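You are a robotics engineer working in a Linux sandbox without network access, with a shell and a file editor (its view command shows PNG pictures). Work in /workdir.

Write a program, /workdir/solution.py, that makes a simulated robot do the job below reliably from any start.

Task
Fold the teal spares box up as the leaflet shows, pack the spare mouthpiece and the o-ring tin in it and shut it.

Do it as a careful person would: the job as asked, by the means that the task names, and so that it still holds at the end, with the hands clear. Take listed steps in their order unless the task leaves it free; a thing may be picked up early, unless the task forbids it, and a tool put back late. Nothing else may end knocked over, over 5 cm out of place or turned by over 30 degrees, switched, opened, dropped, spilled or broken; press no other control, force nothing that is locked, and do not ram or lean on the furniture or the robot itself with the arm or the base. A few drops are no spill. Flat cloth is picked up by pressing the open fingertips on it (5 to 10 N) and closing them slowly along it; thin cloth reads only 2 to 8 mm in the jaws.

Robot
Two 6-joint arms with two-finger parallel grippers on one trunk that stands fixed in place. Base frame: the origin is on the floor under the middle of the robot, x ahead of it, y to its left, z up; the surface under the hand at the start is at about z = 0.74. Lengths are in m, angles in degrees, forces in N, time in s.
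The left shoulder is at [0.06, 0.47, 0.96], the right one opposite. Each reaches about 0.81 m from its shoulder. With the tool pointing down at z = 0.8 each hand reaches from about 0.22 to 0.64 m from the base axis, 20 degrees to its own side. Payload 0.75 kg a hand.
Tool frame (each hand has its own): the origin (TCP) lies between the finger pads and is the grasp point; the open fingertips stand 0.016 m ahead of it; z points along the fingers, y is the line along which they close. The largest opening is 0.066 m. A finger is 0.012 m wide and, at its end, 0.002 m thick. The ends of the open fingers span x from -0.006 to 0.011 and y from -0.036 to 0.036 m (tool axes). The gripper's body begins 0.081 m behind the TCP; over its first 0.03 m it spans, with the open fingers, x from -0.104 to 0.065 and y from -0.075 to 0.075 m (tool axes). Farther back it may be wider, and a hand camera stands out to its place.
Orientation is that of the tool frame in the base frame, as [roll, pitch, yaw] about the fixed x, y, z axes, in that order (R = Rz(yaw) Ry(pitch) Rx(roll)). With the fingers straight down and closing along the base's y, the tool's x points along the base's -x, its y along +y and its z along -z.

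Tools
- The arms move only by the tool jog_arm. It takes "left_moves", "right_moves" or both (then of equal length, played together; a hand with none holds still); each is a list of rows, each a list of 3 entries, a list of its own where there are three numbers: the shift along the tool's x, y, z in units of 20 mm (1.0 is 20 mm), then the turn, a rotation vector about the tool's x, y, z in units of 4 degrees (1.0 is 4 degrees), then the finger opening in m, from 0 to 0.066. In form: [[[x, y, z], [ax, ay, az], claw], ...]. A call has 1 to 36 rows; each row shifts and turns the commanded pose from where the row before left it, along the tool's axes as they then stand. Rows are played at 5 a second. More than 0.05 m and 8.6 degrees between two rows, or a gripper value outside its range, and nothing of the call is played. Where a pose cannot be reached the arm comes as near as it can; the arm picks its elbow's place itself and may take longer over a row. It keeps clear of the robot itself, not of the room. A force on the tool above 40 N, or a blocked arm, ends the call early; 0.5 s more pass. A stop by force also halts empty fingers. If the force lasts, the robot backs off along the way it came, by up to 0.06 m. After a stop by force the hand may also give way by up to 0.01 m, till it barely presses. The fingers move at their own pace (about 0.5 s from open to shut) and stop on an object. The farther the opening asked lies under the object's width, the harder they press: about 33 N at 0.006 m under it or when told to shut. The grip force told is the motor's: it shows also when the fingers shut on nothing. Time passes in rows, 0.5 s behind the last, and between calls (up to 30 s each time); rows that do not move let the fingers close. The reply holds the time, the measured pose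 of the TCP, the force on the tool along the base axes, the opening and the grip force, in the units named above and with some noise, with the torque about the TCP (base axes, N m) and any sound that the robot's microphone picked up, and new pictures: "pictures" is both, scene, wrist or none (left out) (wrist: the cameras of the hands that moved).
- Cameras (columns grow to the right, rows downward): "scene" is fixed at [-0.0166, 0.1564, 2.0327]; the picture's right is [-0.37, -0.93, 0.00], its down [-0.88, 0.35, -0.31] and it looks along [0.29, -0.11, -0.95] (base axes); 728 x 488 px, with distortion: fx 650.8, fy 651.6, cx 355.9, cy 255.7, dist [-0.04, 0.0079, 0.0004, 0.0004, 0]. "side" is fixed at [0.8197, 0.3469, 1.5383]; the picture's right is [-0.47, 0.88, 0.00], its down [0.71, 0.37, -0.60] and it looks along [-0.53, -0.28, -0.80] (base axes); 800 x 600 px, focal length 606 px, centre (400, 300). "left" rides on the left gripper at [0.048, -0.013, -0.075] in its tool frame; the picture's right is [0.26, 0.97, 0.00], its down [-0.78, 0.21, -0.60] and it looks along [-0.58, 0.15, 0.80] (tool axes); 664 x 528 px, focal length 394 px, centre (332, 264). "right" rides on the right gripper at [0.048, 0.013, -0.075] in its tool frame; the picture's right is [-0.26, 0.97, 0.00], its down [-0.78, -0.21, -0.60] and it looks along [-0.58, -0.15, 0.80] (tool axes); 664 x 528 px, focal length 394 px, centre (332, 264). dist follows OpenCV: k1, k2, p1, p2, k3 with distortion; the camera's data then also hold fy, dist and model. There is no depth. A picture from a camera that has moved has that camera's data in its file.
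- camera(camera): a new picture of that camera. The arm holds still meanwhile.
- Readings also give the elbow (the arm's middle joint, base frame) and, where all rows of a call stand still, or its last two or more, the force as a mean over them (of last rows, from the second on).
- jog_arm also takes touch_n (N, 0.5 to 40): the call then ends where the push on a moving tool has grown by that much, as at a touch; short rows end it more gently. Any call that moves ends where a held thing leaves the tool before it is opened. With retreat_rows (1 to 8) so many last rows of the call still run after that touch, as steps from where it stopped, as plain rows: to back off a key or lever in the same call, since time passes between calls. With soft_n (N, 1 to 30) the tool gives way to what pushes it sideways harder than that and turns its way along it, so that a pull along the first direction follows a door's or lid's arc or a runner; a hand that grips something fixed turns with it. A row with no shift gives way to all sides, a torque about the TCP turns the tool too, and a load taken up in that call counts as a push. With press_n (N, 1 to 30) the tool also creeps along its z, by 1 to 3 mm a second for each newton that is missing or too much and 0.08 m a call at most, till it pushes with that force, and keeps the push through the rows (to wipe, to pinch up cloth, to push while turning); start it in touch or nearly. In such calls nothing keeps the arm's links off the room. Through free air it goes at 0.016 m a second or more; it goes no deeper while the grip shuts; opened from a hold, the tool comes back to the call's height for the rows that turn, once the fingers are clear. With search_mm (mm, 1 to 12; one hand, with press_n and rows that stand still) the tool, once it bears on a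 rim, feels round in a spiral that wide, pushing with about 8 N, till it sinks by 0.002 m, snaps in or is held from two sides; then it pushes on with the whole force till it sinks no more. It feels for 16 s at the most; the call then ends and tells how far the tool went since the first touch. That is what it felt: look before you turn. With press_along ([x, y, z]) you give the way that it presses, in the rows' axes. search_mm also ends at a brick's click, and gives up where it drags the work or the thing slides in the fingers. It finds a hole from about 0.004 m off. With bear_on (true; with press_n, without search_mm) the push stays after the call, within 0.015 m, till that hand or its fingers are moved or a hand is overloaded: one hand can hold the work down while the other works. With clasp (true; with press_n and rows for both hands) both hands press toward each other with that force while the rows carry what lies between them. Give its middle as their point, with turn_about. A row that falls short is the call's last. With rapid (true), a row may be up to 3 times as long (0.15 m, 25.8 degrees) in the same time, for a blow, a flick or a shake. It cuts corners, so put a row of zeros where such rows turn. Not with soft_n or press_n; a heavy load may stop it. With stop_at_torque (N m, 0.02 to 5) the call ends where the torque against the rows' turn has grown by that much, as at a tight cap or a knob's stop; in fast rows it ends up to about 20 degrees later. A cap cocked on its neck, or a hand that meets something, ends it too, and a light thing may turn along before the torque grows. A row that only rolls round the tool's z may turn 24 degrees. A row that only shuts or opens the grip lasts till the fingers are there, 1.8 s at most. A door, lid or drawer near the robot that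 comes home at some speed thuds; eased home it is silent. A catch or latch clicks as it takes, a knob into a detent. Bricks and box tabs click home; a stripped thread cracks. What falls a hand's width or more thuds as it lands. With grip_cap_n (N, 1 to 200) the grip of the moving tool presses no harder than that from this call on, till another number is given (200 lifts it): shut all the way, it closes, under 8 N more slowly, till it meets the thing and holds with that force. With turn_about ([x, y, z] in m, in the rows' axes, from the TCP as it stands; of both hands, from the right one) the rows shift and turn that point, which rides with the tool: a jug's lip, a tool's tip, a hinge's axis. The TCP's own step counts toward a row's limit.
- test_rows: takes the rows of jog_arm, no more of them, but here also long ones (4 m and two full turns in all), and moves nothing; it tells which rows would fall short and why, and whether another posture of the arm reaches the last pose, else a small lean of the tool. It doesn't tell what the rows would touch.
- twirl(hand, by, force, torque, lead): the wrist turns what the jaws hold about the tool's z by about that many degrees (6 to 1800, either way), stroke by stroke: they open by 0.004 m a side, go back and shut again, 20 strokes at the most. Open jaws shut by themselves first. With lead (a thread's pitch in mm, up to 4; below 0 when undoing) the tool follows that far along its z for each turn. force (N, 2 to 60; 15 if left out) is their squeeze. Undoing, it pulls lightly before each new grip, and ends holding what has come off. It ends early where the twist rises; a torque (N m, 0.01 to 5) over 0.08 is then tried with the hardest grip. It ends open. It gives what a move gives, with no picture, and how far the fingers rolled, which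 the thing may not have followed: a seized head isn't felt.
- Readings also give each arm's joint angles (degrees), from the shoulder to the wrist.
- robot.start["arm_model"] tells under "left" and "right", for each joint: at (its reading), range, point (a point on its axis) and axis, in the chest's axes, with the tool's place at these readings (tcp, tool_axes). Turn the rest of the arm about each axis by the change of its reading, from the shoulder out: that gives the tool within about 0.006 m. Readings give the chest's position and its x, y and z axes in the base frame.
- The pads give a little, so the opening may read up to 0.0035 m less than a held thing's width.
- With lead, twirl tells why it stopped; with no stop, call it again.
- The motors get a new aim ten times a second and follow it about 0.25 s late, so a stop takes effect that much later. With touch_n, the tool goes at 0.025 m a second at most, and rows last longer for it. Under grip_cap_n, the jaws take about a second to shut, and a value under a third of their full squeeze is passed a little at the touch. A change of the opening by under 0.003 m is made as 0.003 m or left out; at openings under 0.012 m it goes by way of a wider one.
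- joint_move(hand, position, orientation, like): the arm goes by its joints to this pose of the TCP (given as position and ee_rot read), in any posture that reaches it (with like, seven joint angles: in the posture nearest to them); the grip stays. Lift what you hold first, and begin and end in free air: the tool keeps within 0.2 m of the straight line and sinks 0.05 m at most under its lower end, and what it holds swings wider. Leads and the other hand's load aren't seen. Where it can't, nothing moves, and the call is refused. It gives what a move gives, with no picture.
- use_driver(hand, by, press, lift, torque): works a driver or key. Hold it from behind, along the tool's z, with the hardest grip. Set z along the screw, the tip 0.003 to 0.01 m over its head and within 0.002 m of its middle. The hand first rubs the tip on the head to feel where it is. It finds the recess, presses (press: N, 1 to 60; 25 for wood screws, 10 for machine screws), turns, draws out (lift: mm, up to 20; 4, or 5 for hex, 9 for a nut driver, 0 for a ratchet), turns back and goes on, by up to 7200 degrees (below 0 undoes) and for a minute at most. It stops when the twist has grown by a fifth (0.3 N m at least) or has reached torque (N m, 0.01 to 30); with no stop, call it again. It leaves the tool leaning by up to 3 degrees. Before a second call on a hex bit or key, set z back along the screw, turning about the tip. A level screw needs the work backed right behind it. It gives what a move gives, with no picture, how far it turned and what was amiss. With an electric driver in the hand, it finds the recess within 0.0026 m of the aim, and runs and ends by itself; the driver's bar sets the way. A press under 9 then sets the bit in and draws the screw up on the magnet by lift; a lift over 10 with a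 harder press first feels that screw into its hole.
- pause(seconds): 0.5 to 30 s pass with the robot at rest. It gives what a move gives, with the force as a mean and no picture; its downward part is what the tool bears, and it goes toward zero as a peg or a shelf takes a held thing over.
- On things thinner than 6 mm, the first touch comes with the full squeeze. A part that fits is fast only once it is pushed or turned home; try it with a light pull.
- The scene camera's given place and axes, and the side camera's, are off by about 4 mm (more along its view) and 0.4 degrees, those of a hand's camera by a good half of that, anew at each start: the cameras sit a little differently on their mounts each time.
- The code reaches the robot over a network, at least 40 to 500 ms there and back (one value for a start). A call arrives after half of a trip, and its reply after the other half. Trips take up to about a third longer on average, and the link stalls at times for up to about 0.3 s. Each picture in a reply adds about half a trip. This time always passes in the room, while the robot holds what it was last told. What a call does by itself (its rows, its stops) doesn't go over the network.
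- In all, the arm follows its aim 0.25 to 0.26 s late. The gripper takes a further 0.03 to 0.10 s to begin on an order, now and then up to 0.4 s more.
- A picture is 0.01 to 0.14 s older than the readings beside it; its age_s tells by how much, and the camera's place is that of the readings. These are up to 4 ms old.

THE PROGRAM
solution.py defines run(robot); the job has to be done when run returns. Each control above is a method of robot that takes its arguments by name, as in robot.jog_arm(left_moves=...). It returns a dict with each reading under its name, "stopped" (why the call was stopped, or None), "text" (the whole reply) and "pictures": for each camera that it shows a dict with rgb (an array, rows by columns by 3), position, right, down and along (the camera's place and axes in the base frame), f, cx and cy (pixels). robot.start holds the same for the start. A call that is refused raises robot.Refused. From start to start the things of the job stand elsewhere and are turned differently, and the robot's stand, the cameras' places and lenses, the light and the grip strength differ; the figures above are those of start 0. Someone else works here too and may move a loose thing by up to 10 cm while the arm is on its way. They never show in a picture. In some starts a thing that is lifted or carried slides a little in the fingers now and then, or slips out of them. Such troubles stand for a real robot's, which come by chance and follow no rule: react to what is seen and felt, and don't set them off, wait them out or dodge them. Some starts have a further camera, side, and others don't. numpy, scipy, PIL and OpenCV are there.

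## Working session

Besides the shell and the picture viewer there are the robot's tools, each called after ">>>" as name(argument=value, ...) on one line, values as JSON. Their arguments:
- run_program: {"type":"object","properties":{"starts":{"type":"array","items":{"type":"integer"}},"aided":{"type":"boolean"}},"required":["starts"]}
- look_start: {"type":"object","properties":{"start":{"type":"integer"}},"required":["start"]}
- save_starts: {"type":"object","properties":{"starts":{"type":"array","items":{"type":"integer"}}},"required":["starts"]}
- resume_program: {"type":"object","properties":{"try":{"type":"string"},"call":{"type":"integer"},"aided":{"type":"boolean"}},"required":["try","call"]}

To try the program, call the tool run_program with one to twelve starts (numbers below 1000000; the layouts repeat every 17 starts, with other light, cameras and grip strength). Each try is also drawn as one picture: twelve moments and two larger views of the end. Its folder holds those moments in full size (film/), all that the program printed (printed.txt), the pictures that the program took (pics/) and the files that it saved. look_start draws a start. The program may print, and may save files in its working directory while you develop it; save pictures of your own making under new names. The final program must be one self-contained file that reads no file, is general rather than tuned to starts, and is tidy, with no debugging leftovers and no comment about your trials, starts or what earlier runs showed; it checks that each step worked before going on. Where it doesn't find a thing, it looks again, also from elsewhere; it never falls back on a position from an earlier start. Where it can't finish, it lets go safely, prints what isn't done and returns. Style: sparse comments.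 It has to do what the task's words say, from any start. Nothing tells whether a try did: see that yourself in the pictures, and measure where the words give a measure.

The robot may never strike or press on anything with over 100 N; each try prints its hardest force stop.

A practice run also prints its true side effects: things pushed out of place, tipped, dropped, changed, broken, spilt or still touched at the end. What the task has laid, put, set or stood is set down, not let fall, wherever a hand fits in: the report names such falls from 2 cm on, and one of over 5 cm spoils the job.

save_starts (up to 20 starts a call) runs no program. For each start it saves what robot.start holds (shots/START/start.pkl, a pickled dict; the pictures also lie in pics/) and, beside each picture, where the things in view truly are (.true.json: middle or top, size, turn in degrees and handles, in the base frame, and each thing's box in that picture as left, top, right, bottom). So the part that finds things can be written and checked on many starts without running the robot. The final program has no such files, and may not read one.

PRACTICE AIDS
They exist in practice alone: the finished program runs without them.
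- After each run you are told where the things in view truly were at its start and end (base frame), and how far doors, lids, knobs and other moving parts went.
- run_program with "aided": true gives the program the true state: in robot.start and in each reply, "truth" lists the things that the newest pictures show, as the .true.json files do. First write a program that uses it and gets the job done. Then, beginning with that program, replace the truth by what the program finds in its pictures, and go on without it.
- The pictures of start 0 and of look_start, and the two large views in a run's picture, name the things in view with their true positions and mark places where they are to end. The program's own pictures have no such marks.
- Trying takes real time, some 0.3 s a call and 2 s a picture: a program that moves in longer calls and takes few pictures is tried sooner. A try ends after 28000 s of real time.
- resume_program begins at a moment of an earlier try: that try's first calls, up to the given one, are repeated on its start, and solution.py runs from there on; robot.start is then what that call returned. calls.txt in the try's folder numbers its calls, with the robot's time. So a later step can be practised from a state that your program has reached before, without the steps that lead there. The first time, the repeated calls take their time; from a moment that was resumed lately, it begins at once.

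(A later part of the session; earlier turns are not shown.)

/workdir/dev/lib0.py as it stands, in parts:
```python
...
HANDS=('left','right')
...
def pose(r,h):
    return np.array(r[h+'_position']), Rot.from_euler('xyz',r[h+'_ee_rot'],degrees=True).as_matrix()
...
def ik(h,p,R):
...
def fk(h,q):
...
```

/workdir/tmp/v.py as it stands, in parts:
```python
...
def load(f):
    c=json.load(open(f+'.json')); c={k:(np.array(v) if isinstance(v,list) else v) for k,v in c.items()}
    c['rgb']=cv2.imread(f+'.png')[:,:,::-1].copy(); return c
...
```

>>> run_program(starts=[0,6,14], aided=true)

```text
start 0: the program ran to its end; ended at 299 s after 224 calls; force stops 0; side effects: none; picture: runs/009_start0/film.png
truly, at the start (base frame, m): teal spares box middle [0.359, -0.031, 0.741], turned -12.0 degrees; spare mouthpiece middle [0.379, 0.291, 0.749], turned 10.0 degrees; teal spares box inside top [0.359, -0.029, 0.742], turned -12.0 degrees; o-ring tin middle [0.393, -0.251, 0.748], turned -88.0 degrees; teal spares box lid middle [0.395, 0.135, 0.741], turned to -0.0 degrees (shut 90.0, open 0.0); teal spares box lid flap middle [0.412, 0.212, 0.741], turned to -0.0 degrees (shut 90.0, open 0.0); teal spares box left lid wing middle [0.301, 0.159, 0.741], turned to 0.0 degrees (shut 90.0, open 0.0); teal spares box back wall middle [0.378, 0.054, 0.741], turned to -0.0 degrees (shut 90.0, open 0.0); teal spares box right lid wing middle [0.491, 0.118, 0.741], turned to 0.0 degrees (shut 90.0, open 0.0); teal spares box inner wall middle [0.328, -0.172, 0.741], turned to -0.0 degrees (shut 90.0, open 0.0); teal spares box wall top middle [0.334, -0.144, 0.741], turned to -0.0 degrees (shut 90.0, open 0.0); teal spares box left back ear middle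 [0.272, 0.076, 0.741], turned to 0.0 degrees (shut 90.0, open 0.0); teal spares box front wall middle [0.341, -0.115, 0.741], turned to -0.0 degrees (shut 90.0, open 0.0); teal spares box right front ear middle [0.446, -0.138, 0.741], turned to -0.0 degrees (shut 90.0, open 0.0); teal spares box right back ear middle [0.483, 0.031, 0.741], turned to 0.0 degrees (shut 90.0, open 0.0); teal spares box left front ear middle [0.235, -0.092, 0.741], turned to -0.0 degrees (shut 90.0, open 0.0)
truly, at the end (base frame, m): teal spares box middle [0.359, -0.031, 0.741], turned -12.0 degrees; spare mouthpiece middle [0.379, 0.291, 0.749], turned 10.0 degrees; teal spares box inside top [0.359, -0.029, 0.742], turned -12.0 degrees; o-ring tin middle [0.393, -0.251, 0.748], turned -88.0 degrees; teal spares box lid flap middle [0.412, 0.212, 0.741], turned to -0.0 degrees (shut 90.0, open 0.0); blue hose middle [0.502, -0.405, 0.744]; teal spares box inner wall middle [0.328, -0.172, 0.741], turned to -0.0 degrees (shut 90.0, open 0.0); teal spares box left lid wing middle [0.301, 0.159, 0.741], turned to 0.0 degrees (shut 90.0, open 0.0); teal spares box wall top middle [0.334, -0.144, 0.741], turned to -0.0 degrees (shut 90.0, open 0.0); teal spares box lid middle [0.395, 0.135, 0.741], turned to -0.0 degrees (shut 90.0, open 0.0); teal spares box front wall middle [0.341, -0.115, 0.741], turned to -0.0 degrees (shut 90.0, open 0.0); red hose middle [0.502, -0.523, 0.744]; teal spares box right front ear middle [0.446, -0.138, 0.741], turned to -0.0 degrees (shut 90.0, open 0.0); blue hose plug middle [0.607, -0.373, 0.747], turned -90.0 degrees; teal spares box left front ear middle [0.235, -0.092, 0.741], turned to -0.0 degrees (shut 90.0, open 0.0); blue hose plug middle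 [0.607, -0.437, 0.747], turned -90.0 degrees
truly, parts that move: teal spares box lid turns from 90 (shut) to 0 (open) degrees: -0 at the start, -0 to -0 on the way, -0 at the end; teal spares box lid flap turns from 90 (shut) to 0 (open) degrees: -0 at the start, -0 to -0 on the way, -0 at the end; teal spares box left lid wing turns from 90 (shut) to 0 (open) degrees: 0 at the start, 0 to 0 on the way, 0 at the end; teal spares box back wall turns from 90 (shut) to 0 (open) degrees: -0 at the start, -0 to -0 on the way, -0 at the end; teal spares box right lid wing turns from 90 (shut) to 0 (open) degrees: 0 at the start, 0 to 0 on the way, 0 at the end; teal spares box inner wall turns from 90 (shut) to 0 (open) degrees: -0 at the start, -0 to -0 on the way, -0 at the end; teal spares box wall top turns from 90 (shut) to 0 (open) degrees: -0 at the start, -0 to -0 on the way, -0 at the end; teal spares box left back ear turns from 90 (shut) to 0 (open) degrees: 0 at the start, 0 to 0 on the way, 0 at the end

start 6: the program ran to its end; ended at 278 s after 224 calls; force stops 0; side effects: none; picture: runs/009_start6/film.png
truly, at the start (base frame, m): teal spares box middle [0.371, -0.112, 0.741], turned 0.0 degrees; spare mouthpiece middle [0.346, 0.234, 0.749], turned -3.0 degrees; teal spares box inside top [0.371, -0.111, 0.742], turned 0.0 degrees; o-ring tin middle [0.37, -0.315, 0.748], turned -90.0 degrees; teal spares box lid middle [0.372, 0.057, 0.741], turned to -0.0 degrees (shut 90.0, open 0.0); teal spares box left lid wing middle [0.275, 0.061, 0.741], turned to 0.0 degrees (shut 90.0, open 0.0); teal spares box back wall middle [0.372, -0.026, 0.741], turned to -0.0 degrees (shut 90.0, open 0.0); teal spares box lid flap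 middle [0.373, 0.136, 0.741], turned to -0.0 degrees (shut 90.0, open 0.0); teal spares box left back ear middle [0.264, -0.026, 0.741], turned to 0.0 degrees (shut 90.0, open 0.0); teal spares box right lid wing middle [0.47, 0.06, 0.741], turned to 0.0 degrees (shut 90.0, open 0.0); teal spares box right back ear middle [0.48, -0.027, 0.741], turned to 0.0 degrees (shut 90.0, open 0.0); teal spares box left side middle [0.263, -0.112, 0.741], turned to -0.0 degrees (shut 90.0, open 0.0); teal spares box right side middle [0.479, -0.113, 0.741], turned to -0.0 degrees (shut 90.0, open 0.0); teal spares box inner wall middle [0.37, -0.257, 0.741], turned to -0.0 degrees (shut 90.0, open 0.0); teal spares box wall top middle [0.37, -0.228, 0.741], turned to -0.0 degrees (shut 90.0, open 0.0); teal spares box front wall middle [0.371, -0.199, 0.741], turned to -0.0 degrees (shut 90.0, open 0.0)
truly, at the end (base frame, m): teal spares box middle [0.371, -0.112, 0.741], turned 0.0 degrees; spare mouthpiece middle [0.346, 0.234, 0.749], turned -3.0 degrees; teal spares box inside top [0.371, -0.111, 0.742], turned 0.0 degrees; o-ring tin middle [0.37, -0.315, 0.748], turned -90.0 degrees; teal spares box inner wall middle [0.37, -0.257, 0.741], turned to -0.0 degrees (shut 90.0, open 0.0); teal spares box wall top middle [0.37, -0.228, 0.741], turned to -0.0 degrees (shut 90.0, open 0.0); teal spares box front wall middle [0.371, -0.199, 0.741], turned to -0.0 degrees (shut 90.0, open 0.0); teal spares box left front ear middle [0.263, -0.198, 0.741], turned to -0.0 degrees (shut 90.0, open 0.0); blue hose middle [0.502, -0.455, 0.744]; teal spares box right front ear middle [0.478, -0.2, 0.741], turned to -0.0 degrees (shut 90.0, open 0.0); teal spares box lid flap middle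 [0.373, 0.136, 0.741], turned to -0.0 degrees (shut 90.0, open 0.0); teal spares box left side middle [0.263, -0.112, 0.741], turned to -0.0 degrees (shut 90.0, open 0.0); red hose middle [0.502, -0.573, 0.744]; blue hose plug middle [0.607, -0.423, 0.747], turned -90.0 degrees; teal spares box right side middle [0.479, -0.113, 0.741], turned to -0.0 degrees (shut 90.0, open 0.0); teal spares box left lid wing middle [0.275, 0.061, 0.741], turned to 0.0 degrees (shut 90.0, open 0.0)
truly, parts that move: teal spares box lid turns from 90 (shut) to 0 (open) degrees: -0 at the start, -0 to -0 on the way, -0 at the end; teal spares box left lid wing turns from 90 (shut) to 0 (open) degrees: 0 at the start, 0 to 0 on the way, 0 at the end; teal spares box back wall turns from 90 (shut) to 0 (open) degrees: -0 at the start, -0 to -0 on the way, -0 at the end; teal spares box lid flap turns from 90 (shut) to 0 (open) degrees: -0 at the start, -0 to -0 on the way, -0 at the end; teal spares box left back ear turns from 90 (shut) to 0 (open) degrees: 0 at the start, 0 to 0 on the way, 0 at the end; teal spares box right lid wing turns from 90 (shut) to 0 (open) degrees: 0 at the start, 0 to 0 on the way, 0 at the end; teal spares box right back ear turns from 90 (shut) to 0 (open) degrees: 0 at the start, 0 to 0 on the way, 0 at the end; teal spares box left side turns from 90 (shut) to 0 (open) degrees: -0 at the start, -0 to -0 on the way, -0 at the end

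start 14: the program ran to its end; ended at 330 s after 224 calls; force stops 0; side effects: none; picture: runs/009_start14/film.png
truly, at the start (base frame, m): teal spares box middle [0.396, -0.089, 0.741], turned 9.0 degrees; spare mouthpiece middle [0.394, 0.242, 0.749], turned 2.0 degrees; teal spares box inside top [0.396, -0.088, 0.742], turned 9.0 degrees; o-ring tin middle [0.451, -0.318, 0.748], turned -84.0 degrees; teal spares box front wall middle [0.409, -0.175, 0.741], turned to -0.0 degrees (shut 90.0, open 0.0); teal spares box wall top middle [0.413, -0.204, 0.741], turned to -0.0 degrees (shut 90.0, open 0.0); teal spares box left front ear middle [0.302, -0.19, 0.741], turned to -0.0 degrees (shut 90.0, open 0.0); teal spares box inner wall middle [0.417, -0.232, 0.741], turned to -0.0 degrees (shut 90.0, open 0.0); teal spares box left side middle [0.289, -0.105, 0.741], turned to -0.0 degrees (shut 90.0, open 0.0); teal spares box left lid wing middle [0.274, 0.068, 0.741], turned to 0.0 degrees (shut 90.0, open 0.0); teal spares box left back ear middle [0.276, -0.02, 0.741], turned to 0.0 degrees (shut 90.0, open 0.0); teal spares box lid middle [0.37, 0.079, 0.741], turned to -0.0 degrees (shut 90.0, open 0.0); teal spares box right front ear middle [0.515, -0.158, 0.741], turned to -0.0 degrees (shut 90.0, open 0.0); teal spares box lid flap middle [0.359, 0.157, 0.741], turned to -0.0 degrees (shut 90.0, open 0.0); teal spares box back wall middle [0.383, -0.003, 0.741], turned to -0.0 degrees (shut 90.0, open 0.0); teal spares box right side middle [0.503, -0.073, 0.741], turned to -0.0 degrees (shut 90.0, open 0.0)
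truly, at the end (base frame, m): teal spares box middle [0.396, -0.089, 0.741], turned 9.0 degrees; spare mouthpiece middle [0.394, 0.242, 0.749], turned 2.0 degrees; teal spares box inside top [0.396, -0.088, 0.742], turned 9.0 degrees; o-ring tin middle [0.451, -0.318, 0.748], turned -84.0 degrees; teal spares box inner wall middle [0.417, -0.232, 0.741], turned to -0.0 degrees (shut 90.0, open 0.0); teal spares box left front ear middle [0.302, -0.19, 0.741], turned to -0.0 degrees (shut 90.0, open 0.0); teal spares box wall top middle [0.413, -0.204, 0.741], turned to -0.0 degrees (shut 90.0, open 0.0); teal spares box front wall middle [0.409, -0.175, 0.741], turned to -0.0 degrees (shut 90.0, open 0.0); teal spares box lid flap middle [0.359, 0.157, 0.741], turned to -0.0 degrees (shut 90.0, open 0.0); teal spares box left side middle [0.289, -0.105, 0.741], turned to -0.0 degrees (shut 90.0, open 0.0); blue hose middle [0.552, -0.455, 0.744]; teal spares box right front ear middle [0.515, -0.158, 0.741], turned to -0.0 degrees (shut 90.0, open 0.0); teal spares box lid middle [0.37, 0.079, 0.741], turned to -0.0 degrees (shut 90.0, open 0.0); teal spares box right lid wing middle [0.466, 0.097, 0.741], turned to 0.0 degrees (shut 90.0, open 0.0); teal spares box left lid wing middle [0.274, 0.068, 0.741], turned to 0.0 degrees (shut 90.0, open 0.0); red hose middle [0.552, -0.573, 0.744]
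truly, parts that move: teal spares box front wall turns from 90 (shut) to 0 (open) degrees: -0 at the start, -0 to -0 on the way, -0 at the end; teal spares box wall top turns from 90 (shut) to 0 (open) degrees: -0 at the start, -0 to -0 on the way, -0 at the end; teal spares box left front ear turns from 90 (shut) to 0 (open) degrees: -0 at the start, -0 to -0 on the way, -0 at the end; teal spares box inner wall turns from 90 (shut) to 0 (open) degrees: -0 at the start, -0 to -0 on the way, -0 at the end; teal spares box left side turns from 90 (shut) to 0 (open) degrees: -0 at the start, -0 to -0 on the way, -0 at the end; teal spares box left lid wing turns from 90 (shut) to 0 (open) degrees: 0 at the start, 0 to 0 on the way, 0 at the end; teal spares box left back ear turns from 90 (shut) to 0 (open) degrees: 0 at the start, 0 to 0 on the way, 0 at the end; teal spares box lid turns from 90 (shut) to 0 (open) degrees: -0 at the start, -0 to -0 on the way, -0 at the end
```

```bash
cd /workdir; cat > tmp/an1.py <<'E'
exec(open('/workdir/dev/lib0.py').read())
from scipy.optimize import least_squares
for h in HANDS:
    E=[];T=[];DQ=[];Q=[]
    for s in (0,6,14):
        M=[m for m in pickle.load(open(f'runs/009_start{s}/moves.pkl','rb')) if m[0]==h];prev=None
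        for _,c,r in M:
            qc=ik(h,*c)[1];qm=ik(h,*pose(r,h))[1];J=fk(h,qm)[2]
            tau=J.T@np.r_[r[h+'_wrist_force'],r[h+'_torque']]
            if prev is not None and abs(qm-qc).max()<5: E.append(qm-qc);T.append(tau);DQ.append(qc-prev);Q.append(qm)
            prev=qc
    E,T,DQ,Q=map(np.array,(E,T,DQ,Q));print(h,len(E))
    for j in range(6):
        k=np.polyfit(np.radians(E[:,j]),T[:,j],1);res=T[:,j]-np.polyval(k,np.radians(E[:,j]))
        big=abs(DQ[:,j])>1.5
        print(j,'kp %.1f off %.2f res %.2f'%(k[0],k[1],res.std()),'| err when +: %.2f+-%.2f  -: %.2f+-%.2f'%(E[big&(DQ[:,j]>0),j].mean(),E[big&(DQ[:,j]>0),j].std(),E[big&(DQ[:,j]<0),j].mean(),E[big&(DQ[:,j]<0),j].std()),'| tau +: %.2f+-%.2f -: %.2f+-%.2f'%(T[big&(DQ[:,j]>0),j].mean(),T[big&(DQ[:,j]>0),j].std(),T[big&(DQ[:,j]<0),j].mean(),T[big&(DQ[:,j]<0),j].std()))
for s in (0,6,14):
  L=pickle.load(open(f'runs/009_start{s}/log.pkl','rb'))
  for h in HANDS:
    D=[l for l in L if l['h']==h and l['n']>40 and l['e']<0.25]
    def pred(z,l,mode):
        q=ik(h,*pose(l['r'],h))[1];p,R,J=fk(h,q)
        p2,R2,_=fk(h,q+z[:6]*(mode&1))
        if mode&2: p2=p2+R2@z[6:9]/1000;R2=R2@Rot.from_rotvec(np.radians(z[9:12])).as_matrix()
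        if mode&4: p2=p2+z[12:15]/1000
        return np.r_[p2-p,Rot.from_matrix(R2@R.T).as_rotvec()]
    for mode in (1,2,3,7):
        def res(z):
            o=[]
            for l in D:
                W=np.linalg.cholesky(np.linalg.inv(l['sd']*0.25+np.diag([.0005]*3+[.002]*3)**2)).T
                o.append(W@(pred(z,l,mode)-l['x']))
            return np.r_[np.concatenate(o),z*0.1]
        f=least_squares(res,np.zeros(15),loss='soft_l1');R=np.array([pred(f.x,l,mode)-l['x'] for l in D])
        print(s,h,len(D),mode,'%.0f'%f.cost,np.round(f.x,1),'mad',np.round(np.median(abs(R),0)*([1000]*3+[57.3]*3),1))
E
python3 tmp/an1.py
```

```text
left 261
0 kp 18.8 off -0.01 res 0.38 | err when +: -0.28+-0.11  -: 0.29+-0.12 | tau +: -0.02+-0.39 -: 0.03+-0.34
1 kp 11.6 off 0.22 res 0.52 | err when +: -0.40+-0.26  -: 1.14+-0.35 | tau +: 0.20+-0.44 -: 0.37+-0.48
2 kp 80.3 off 0.25 res 0.76 | err when +: -0.64+-0.41  -: 0.41+-0.40 | tau +: -1.09+-0.39 -: 1.25+-0.38
3 kp -1.5 off 0.01 res 0.11 | err when +: -0.21+-0.40  -: 0.41+-0.44 | tau +: 0.05+-0.10 -: -0.04+-0.12
4 kp -16.0 off 0.11 res 0.79 | err when +: 0.09+-0.31  -: 0.43+-0.33 | tau +: 0.45+-0.71 -: -0.41+-0.66
5 kp 2.3 off 0.01 res 0.04 | err when +: -0.60+-0.43  -: 0.40+-0.42 | tau +: -0.03+-0.02 -: 0.04+-0.03
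right 261
0 kp 14.3 off 0.01 res 0.30 | err when +: -0.27+-0.14  -: 0.31+-0.11 | tau +: -0.06+-0.30 -: 0.07+-0.27
1 kp 24.1 off 0.11 res 0.41 | err when +: -0.51+-0.21  -: 0.75+-0.23 | tau +: -0.06+-0.39 -: 0.46+-0.31
2 kp 84.8 off 0.14 res 0.47 | err when +: -0.52+-0.24  -: 0.44+-0.22 | tau +: -0.81+-0.27 -: 0.97+-0.31
3 kp -2.1 off -0.01 res 0.14 | err when +: -0.37+-0.49  -: 0.20+-0.43 | tau +: 0.06+-0.13 -: -0.08+-0.13
4 kp -13.4 off 0.04 res 0.47 | err when +: -0.02+-0.23  -: 0.36+-0.23 | tau +: 0.11+-0.49 -: -0.18+-0.41
5 kp 1.5 off -0.00 res 0.03 | err when +: -0.32+-0.40  -: 0.53+-0.47 | tau +: -0.03+-0.03 -: 0.02+-0.03
0 left 22 1 122 [-0.9  1.3 -1.7 -0.7  3.  -0.4  0.   0.   0.   0.   0.   0.   0.   0.   0. ] mad [0.7 1.2 0.9 0.2 0.4 0.1]
0 left 22 2 649 [ 0.   0.   0.   0.   0.   0.  -2.2  1.7  4.2 -1.2  1.8 -1.6  0.   0.   0. ] mad [1.  5.4 1.1 0.7 0.8 0.3]
0 left 22 3 73 [-0.8  1.1 -1.4 -0.6  3.1 -0.3 -2.1 -0.7  0.3  0.2  0.1 -0.3  0.   0.   0. ] mad [0.8 0.7 0.5 0.1 0.3 0.1]
0 left 22 7 35 [-0.2  0.1 -0.1 -0.7  2.8 -0.5 -1.8 -0.7  2.   0.2  0.  -0.5  8.1  0.2 -0.4] mad [0.8 0.2 0.4 0.1 0.1 0.1]
0 right 21 1 68 [ 0.5  1.1 -1.1 -2.3  1.3 -3.   0.   0.   0.   0.   0.   0.   0.   0.   0. ] mad [0.5 0.7 0.2 0.1 0.1 0.1]
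0 right 21 2 493 [ 0.   0.   0.   0.   0.   0.  -0.2 -1.8  5.7  1.   1.  -5.2  0.   0.   0. ] mad [3.1 0.9 0.3 0.9 0.9 0.5]
0 right 21 3 33 [ 0.6  0.7 -0.8 -2.3  1.2 -1.4 -1.3 -1.1  1.8  0.2  0.1 -1.4  0.   0.   0. ] mad [0.5 0.2 0.5 0.1 0.1 0.1]
0 right 21 7 20 [ 0.6  0.   0.  -2.2  1.1 -1.5 -1.2 -1.3  1.9  0.2  0.1 -1.5  2.9  2.9 -1.5] mad [0.4 0.2 0.3 0.1 0.1 0.1]
6 left 21 1 101 [ 0.2 -0.4  0.3 -0.6 -0.8  3.3  0.   0.   0.   0.   0.   0.   0.   0.   0. ] mad [0.8 1.1 0.5 0.1 0.2 0.1]
6 left 21 2 247 [ 0.   0.   0.   0.   0.   0.   0.5 -3.2 -1.6  0.7 -0.5  3.   0.   0.   0. ] mad [1.1 0.8 0.5 0.4 0.4 0.2]
6 left 21 3 95 [ 0.3 -0.4  0.4 -0.5 -0.8  1.6 -0.6 -0.2 -0.   0.1 -0.1  1.6  0.   0.   0. ] mad [0.6 0.9 0.3 0.2 0.2 0.1]
6 left 21 7 75 [-0.1  0.1 -0.4 -0.5 -0.6  1.7 -1.2 -0.3 -1.5  0.1  0.1  1.7 -5.5 -0.3 -1.5] mad [0.7 0.7 0.2 0.1 0.1 0.1]
6 right 22 1 112 [-0.2  0.8 -0.4  0.1  0.1  1.   0.   0.   0.   0.   0.   0.   0.   0.   0. ] mad [0.6 1.3 1.2 0.1 0.3 0.1]
6 right 22 2 48 [ 0.   0.   0.   0.   0.   0.  -1.1 -2.1  3.9  0.2  0.   1.3  0.   0.   0. ] mad [0.5 0.5 0.4 0.1 0.1 0.1]
6 right 22 3 34 [-0.1 -0.   0.1  0.2  0.1  0.5 -1.4 -1.7  4.1  0.3 -0.   0.5  0.   0.   0. ] mad [0.4 0.3 0.5 0.1 0.1 0.1]
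6 right 22 7 33 [-0.2  0.1  0.   0.1  0.2  0.5 -1.4 -1.8  3.4  0.3 -0.   0.5 -0.8  1.  -0.3] mad [0.4 0.3 0.5 0.1 0.1 0.1]
14 left 21 1 141 [ 1.6  0.8 -0.7  4.9 -1.3 -2.4  0.   0.   0.   0.   0.   0.   0.   0.   0. ] mad [1.5 1.7 0.9 0.2 0.1 0.1]
14 left 21 2 640 [ 0.   0.   0.   0.   0.   0.  -2.3 -0.6  7.9 -1.9 -1.3  2.6  0.   0.   0. ] mad [4.6 1.9 3.6 0.8 0.5 0.5]
14 left 21 3 51 [ 1.6  0.3 -0.2  4.3 -1.3 -1.  -2.4  1.3  2.6 -0.6 -0.2 -1.   0.   0.   0. ] mad [1.  0.7 0.4 0.1 0.1 0.2]
14 left 21 7 26 [ 1.1  0.3  0.   4.2 -1.3 -0.8 -2.7  1.8  1.9 -0.4 -0.1 -0.8 -3.7 -4.8  1.1] mad [0.6 0.5 0.2 0.1 0.1 0.2]
14 right 22 1 116 [-1.3 -1.1  1.4  4.  -1.3 -0.9  0.   0.   0.   0.   0.   0.   0.   0.   0. ] mad [1.  0.6 0.6 0.2 0.1 0.1]
14 right 22 2 665 [ 0.   0.   0.   0.   0.   0.  -3.2 -0.6 -6.5 -1.5 -2.5  3.4  0.   0.   0. ] mad [3.4 2.3 1.4 0.8 0.7 0.3]
14 right 22 3 91 [-1.2 -0.8  1.2  4.  -1.5 -0.4  1.  -0.8 -1.3 -0.2  0.3 -0.4  0.   0.   0. ] mad [0.9 0.6 0.6 0.1 0.2 0.1]
14 right 22 7 42 [-0.8 -0.6  0.3  3.8 -1.4 -0.   1.4  0.  -2.  -0.1  0.3 -0.  -2.  -4.6 -3.4] mad [0.8 0.3 0.5 0.1 0.1 0.1]
```

```bash
cd /workdir; ls; ls dev tmp runs; cat dev/lib0.py
```

```text
dev
pics
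runs
shots
solution.py
start0
tmp
dev:
box0.py
e1.py
e2.py
e3.py
e4.py
e5.py
lib0.py

runs:
002_start0
003_start0
004_start0
005_start0
006_start0
007_start0
008_start0
009_start0
009_start14
009_start6

tmp:
a.png
an1.py
b.png
cams.pkl
fit1.py
geo.py
m0.png
m1.png
m2.png
mont.py
r1.py
r2.py
tile.py
v.py
import json, pickle, time
import numpy as np
from scipy.spatial.transform import Rotation as Rot
np.set_printoptions(precision=4, suppress=True, linewidth=200)
HANDS=('left','right')
def unit(v):
    v=np.array(v,float); return v/np.linalg.norm(v)
def pose(r,h):
    return np.array(r[h+'_position']), Rot.from_euler('xyz',r[h+'_ee_rot'],degrees=True).as_matrix()
def frame(z,y=None,x=None):
    z=unit(z)
    if y is not None:
        y=unit(np.array(y,float)-z*(z@y)); return np.c_[np.cross(y,z),y,z]
    x=unit(np.array(x,float)-z*(z@x)); return np.c_[x,np.cross(z,x),z]
def rotz(a): return Rot.from_euler('z',a,degrees=True).as_matrix()
def rot(ax,a): return Rot.from_rotvec(unit(ax)*np.radians(a)).as_matrix()
def ik(h,p,R):
    s=1 if h=='left' else -1
    W=p-0.1997*R[:,2]-np.array([0.06,0.47*s,0.96])
    d=np.linalg.norm(W)
    if d>0.6058: return d,None
    az=np.arctan2(W[1],W[0]); el=np.arcsin(W[2]/d)
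    a=np.arccos((0.3059**2+d*d-0.09)/(2*0.3059*d)); b=np.arccos((0.09+d*d-0.3059**2)/(0.6*d))
    hor=np.array([np.cos(az),np.sin(az),0]); up=np.array([0,0,1.]); side=np.cross(up,hor)
    f=hor*np.cos(el-b)+up*np.sin(el-b); dn=np.cross(side,f)
    z=R[:,2]
    q5=np.arccos(np.clip(z@f,-1,1)); q4=np.arctan2(z@side,z@dn)
    ax=unit(np.cross(f,z))
    q6=np.arctan2(np.cross(ax,R[:,1])@z,ax@R[:,1])
    return d,np.degrees([-s*az,np.pi/2-el-a-np.radians(11.3),a+b+np.radians(11.3),q4,q5,q6])
def fk(h,q):
    s=1 if h=='left' else -1
    q=np.radians(q);az=-s*q[0];hor=np.array([np.cos(az),np.sin(az),0]);up=np.array([0,0,1.]);side=np.cross(up,hor)
    e1=np.pi/2-q[1]-np.radians(11.3);e2=e1-(q[2]-np.radians(11.3))
    S=np.array([0.06,0.47*s,0.96]);E=S+0.3059*(hor*np.cos(e1)+up*np.sin(e1));f=hor*np.cos(e2)+up*np.sin(e2);W=E+0.3*f
    dn=np.cross(side,f);z=f*np.cos(q[4])+np.sin(q[4])*(dn*np.cos(q[3])+side*np.sin(q[3]))
    ax=np.cross(f,dn*np.cos(q[3])+side*np.sin(q[3]));y=ax*np.cos(q[5])+np.cross(z,ax)*np.sin(q[5]);p=W+0.1997*z
    A=np.array([-s*up,side,side,np.cross(dn,side),ax,z]);O=np.array([S,S,E,W,W,W])
    return p,np.c_[np.cross(y,z),y,z],np.r_[np.cross(A,p-O).T,A.T]
def look(h,cam,target,up):
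    s=1 if h=='left' else -1
    c=np.array([0.048,-0.013*s,-0.075]); right=np.array([0.26*s,0.97,0]); along=np.array([-0.58,0.15*s,0.80])
    along/=np.linalg.norm(along); right-=along*(right@along); right/=np.linalg.norm(right); down=np.cross(along,right)
    a=np.array(target,float)-cam; a/=np.linalg.norm(a)
    d=np.array(up,float); d-=a*(d@a); d/=np.linalg.norm(d)
    R=np.c_[np.cross(d,a),d,a]@np.c_[right,down,along].T
    return np.array(cam)-R@c,R
class Bot:
    def __init__(s,robot):
        s.robot=robot; s.r=robot.start; s.log=[]
        s.cmd={h:pose(s.r,h) for h in HANDS}; s.g={h:s.r[h+'_opening'] for h in HANDS}
    def go(s,step=0.03,ang=6,n=1,quiet=True,**kw):
        T={h:kw.pop(h) for h in HANDS if h in kw}
        T={h:(t if isinstance(t,list) else [t]) for h,t in T.items()}
        rows={h:[] for h in T}
        for k in range(max(len(t) for t in T.values())):
            m=n; seg={}
            for h,t in T.items():
                w=t[min(k,len(t)-1)]
                p,R=s.cmd[h]; p2=np.array(w[0],float); R2=R if len(w)<2 or w[1] is None else w[1]
                if len(w)>2: s.g[h]=w[2]
                d,q=ik(h,p2,R2)
                if d>0.603: print('!! reach',h,p2,d)
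                rv=Rot.from_matrix(R.T@R2).as_rotvec(); seg[h]=(p2-p,R,rv)
                m=int(max(m,np.ceil(np.linalg.norm(p2-p)/step-1e-6),np.ceil(np.degrees(np.linalg.norm(rv))/ang-1e-6)))
                s.cmd[h]=(p2,R2)
            for h,(dp,R,rv) in seg.items():
                for i in range(m):
                    rows[h].append([(R.T@dp/m/0.02).tolist(),(np.degrees(rv)/m/4).tolist(),float(np.clip(s.g[h],0,0.066))])
                    R=R@Rot.from_rotvec(rv/m).as_matrix()
        N=len(next(iter(rows.values())))
        for i in range(0,N,36):
            s.r=s.robot.jog_arm(**{h+'_moves':rows[h][i:i+36] for h in rows},**kw)
            if s.r['stopped']:
                print('STOPPED',s.r['stopped'][:100])
                for h in T: s.cmd[h]=pose(s.r,h)
                break
        if not quiet:
            for h in T: s.report(h)
        s.extra()
        return s.r
    def swing(s,**T):
        Q={h:(ik(h,*s.cmd[h])[1],ik(h,*t[:2])[1]) for h,t in T.items()}
        n=int(max(np.max(abs(b-a)/[4,4,4,8,6,8]) for a,b in Q.values()))+1
        return s.go(step=0.045,ang=8,**{h:[fk(h,a+(b-a)*k/n)[:2]+tuple(T[h][2:]) for k in range(1,n+1)] for h,(a,b) in Q.items()})
    def extra(s):
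        for l in s.r['text'].split('\n'):
            if not l.startswith(('time_s','left_','right_','chest','left joints','right joints','stop')): print('   TEXT',l[:300])
    def report(s,h):
        pm,Rm=pose(s.r,h); p,R=s.cmd[h]
        print('%.1f'%s.r['time_s'],h,'cmd',p,'err',np.round((pm-p)*1000,1),np.round(Rot.from_matrix(Rm@R.T).as_rotvec(degrees=True),1),'F',s.r[h+'_wrist_force'],'o',s.r[h+'_opening'],s.r[h+'_grasp_force'])
    def pic(s,c):
        r=s.robot.camera(camera=c)
        s.log.append(dict(r,cmd=dict(s.cmd)))
        return r
    def truth(s,r=None):
        r=r or s.r
        t=r.get('truth') or []
        if isinstance(t,dict): t=t['things']
        return {x['name'].replace('teal spares box','').strip():x for x in t}
    def save(s):
        pickle.dump(s.log,open('log.pkl','wb'))
```

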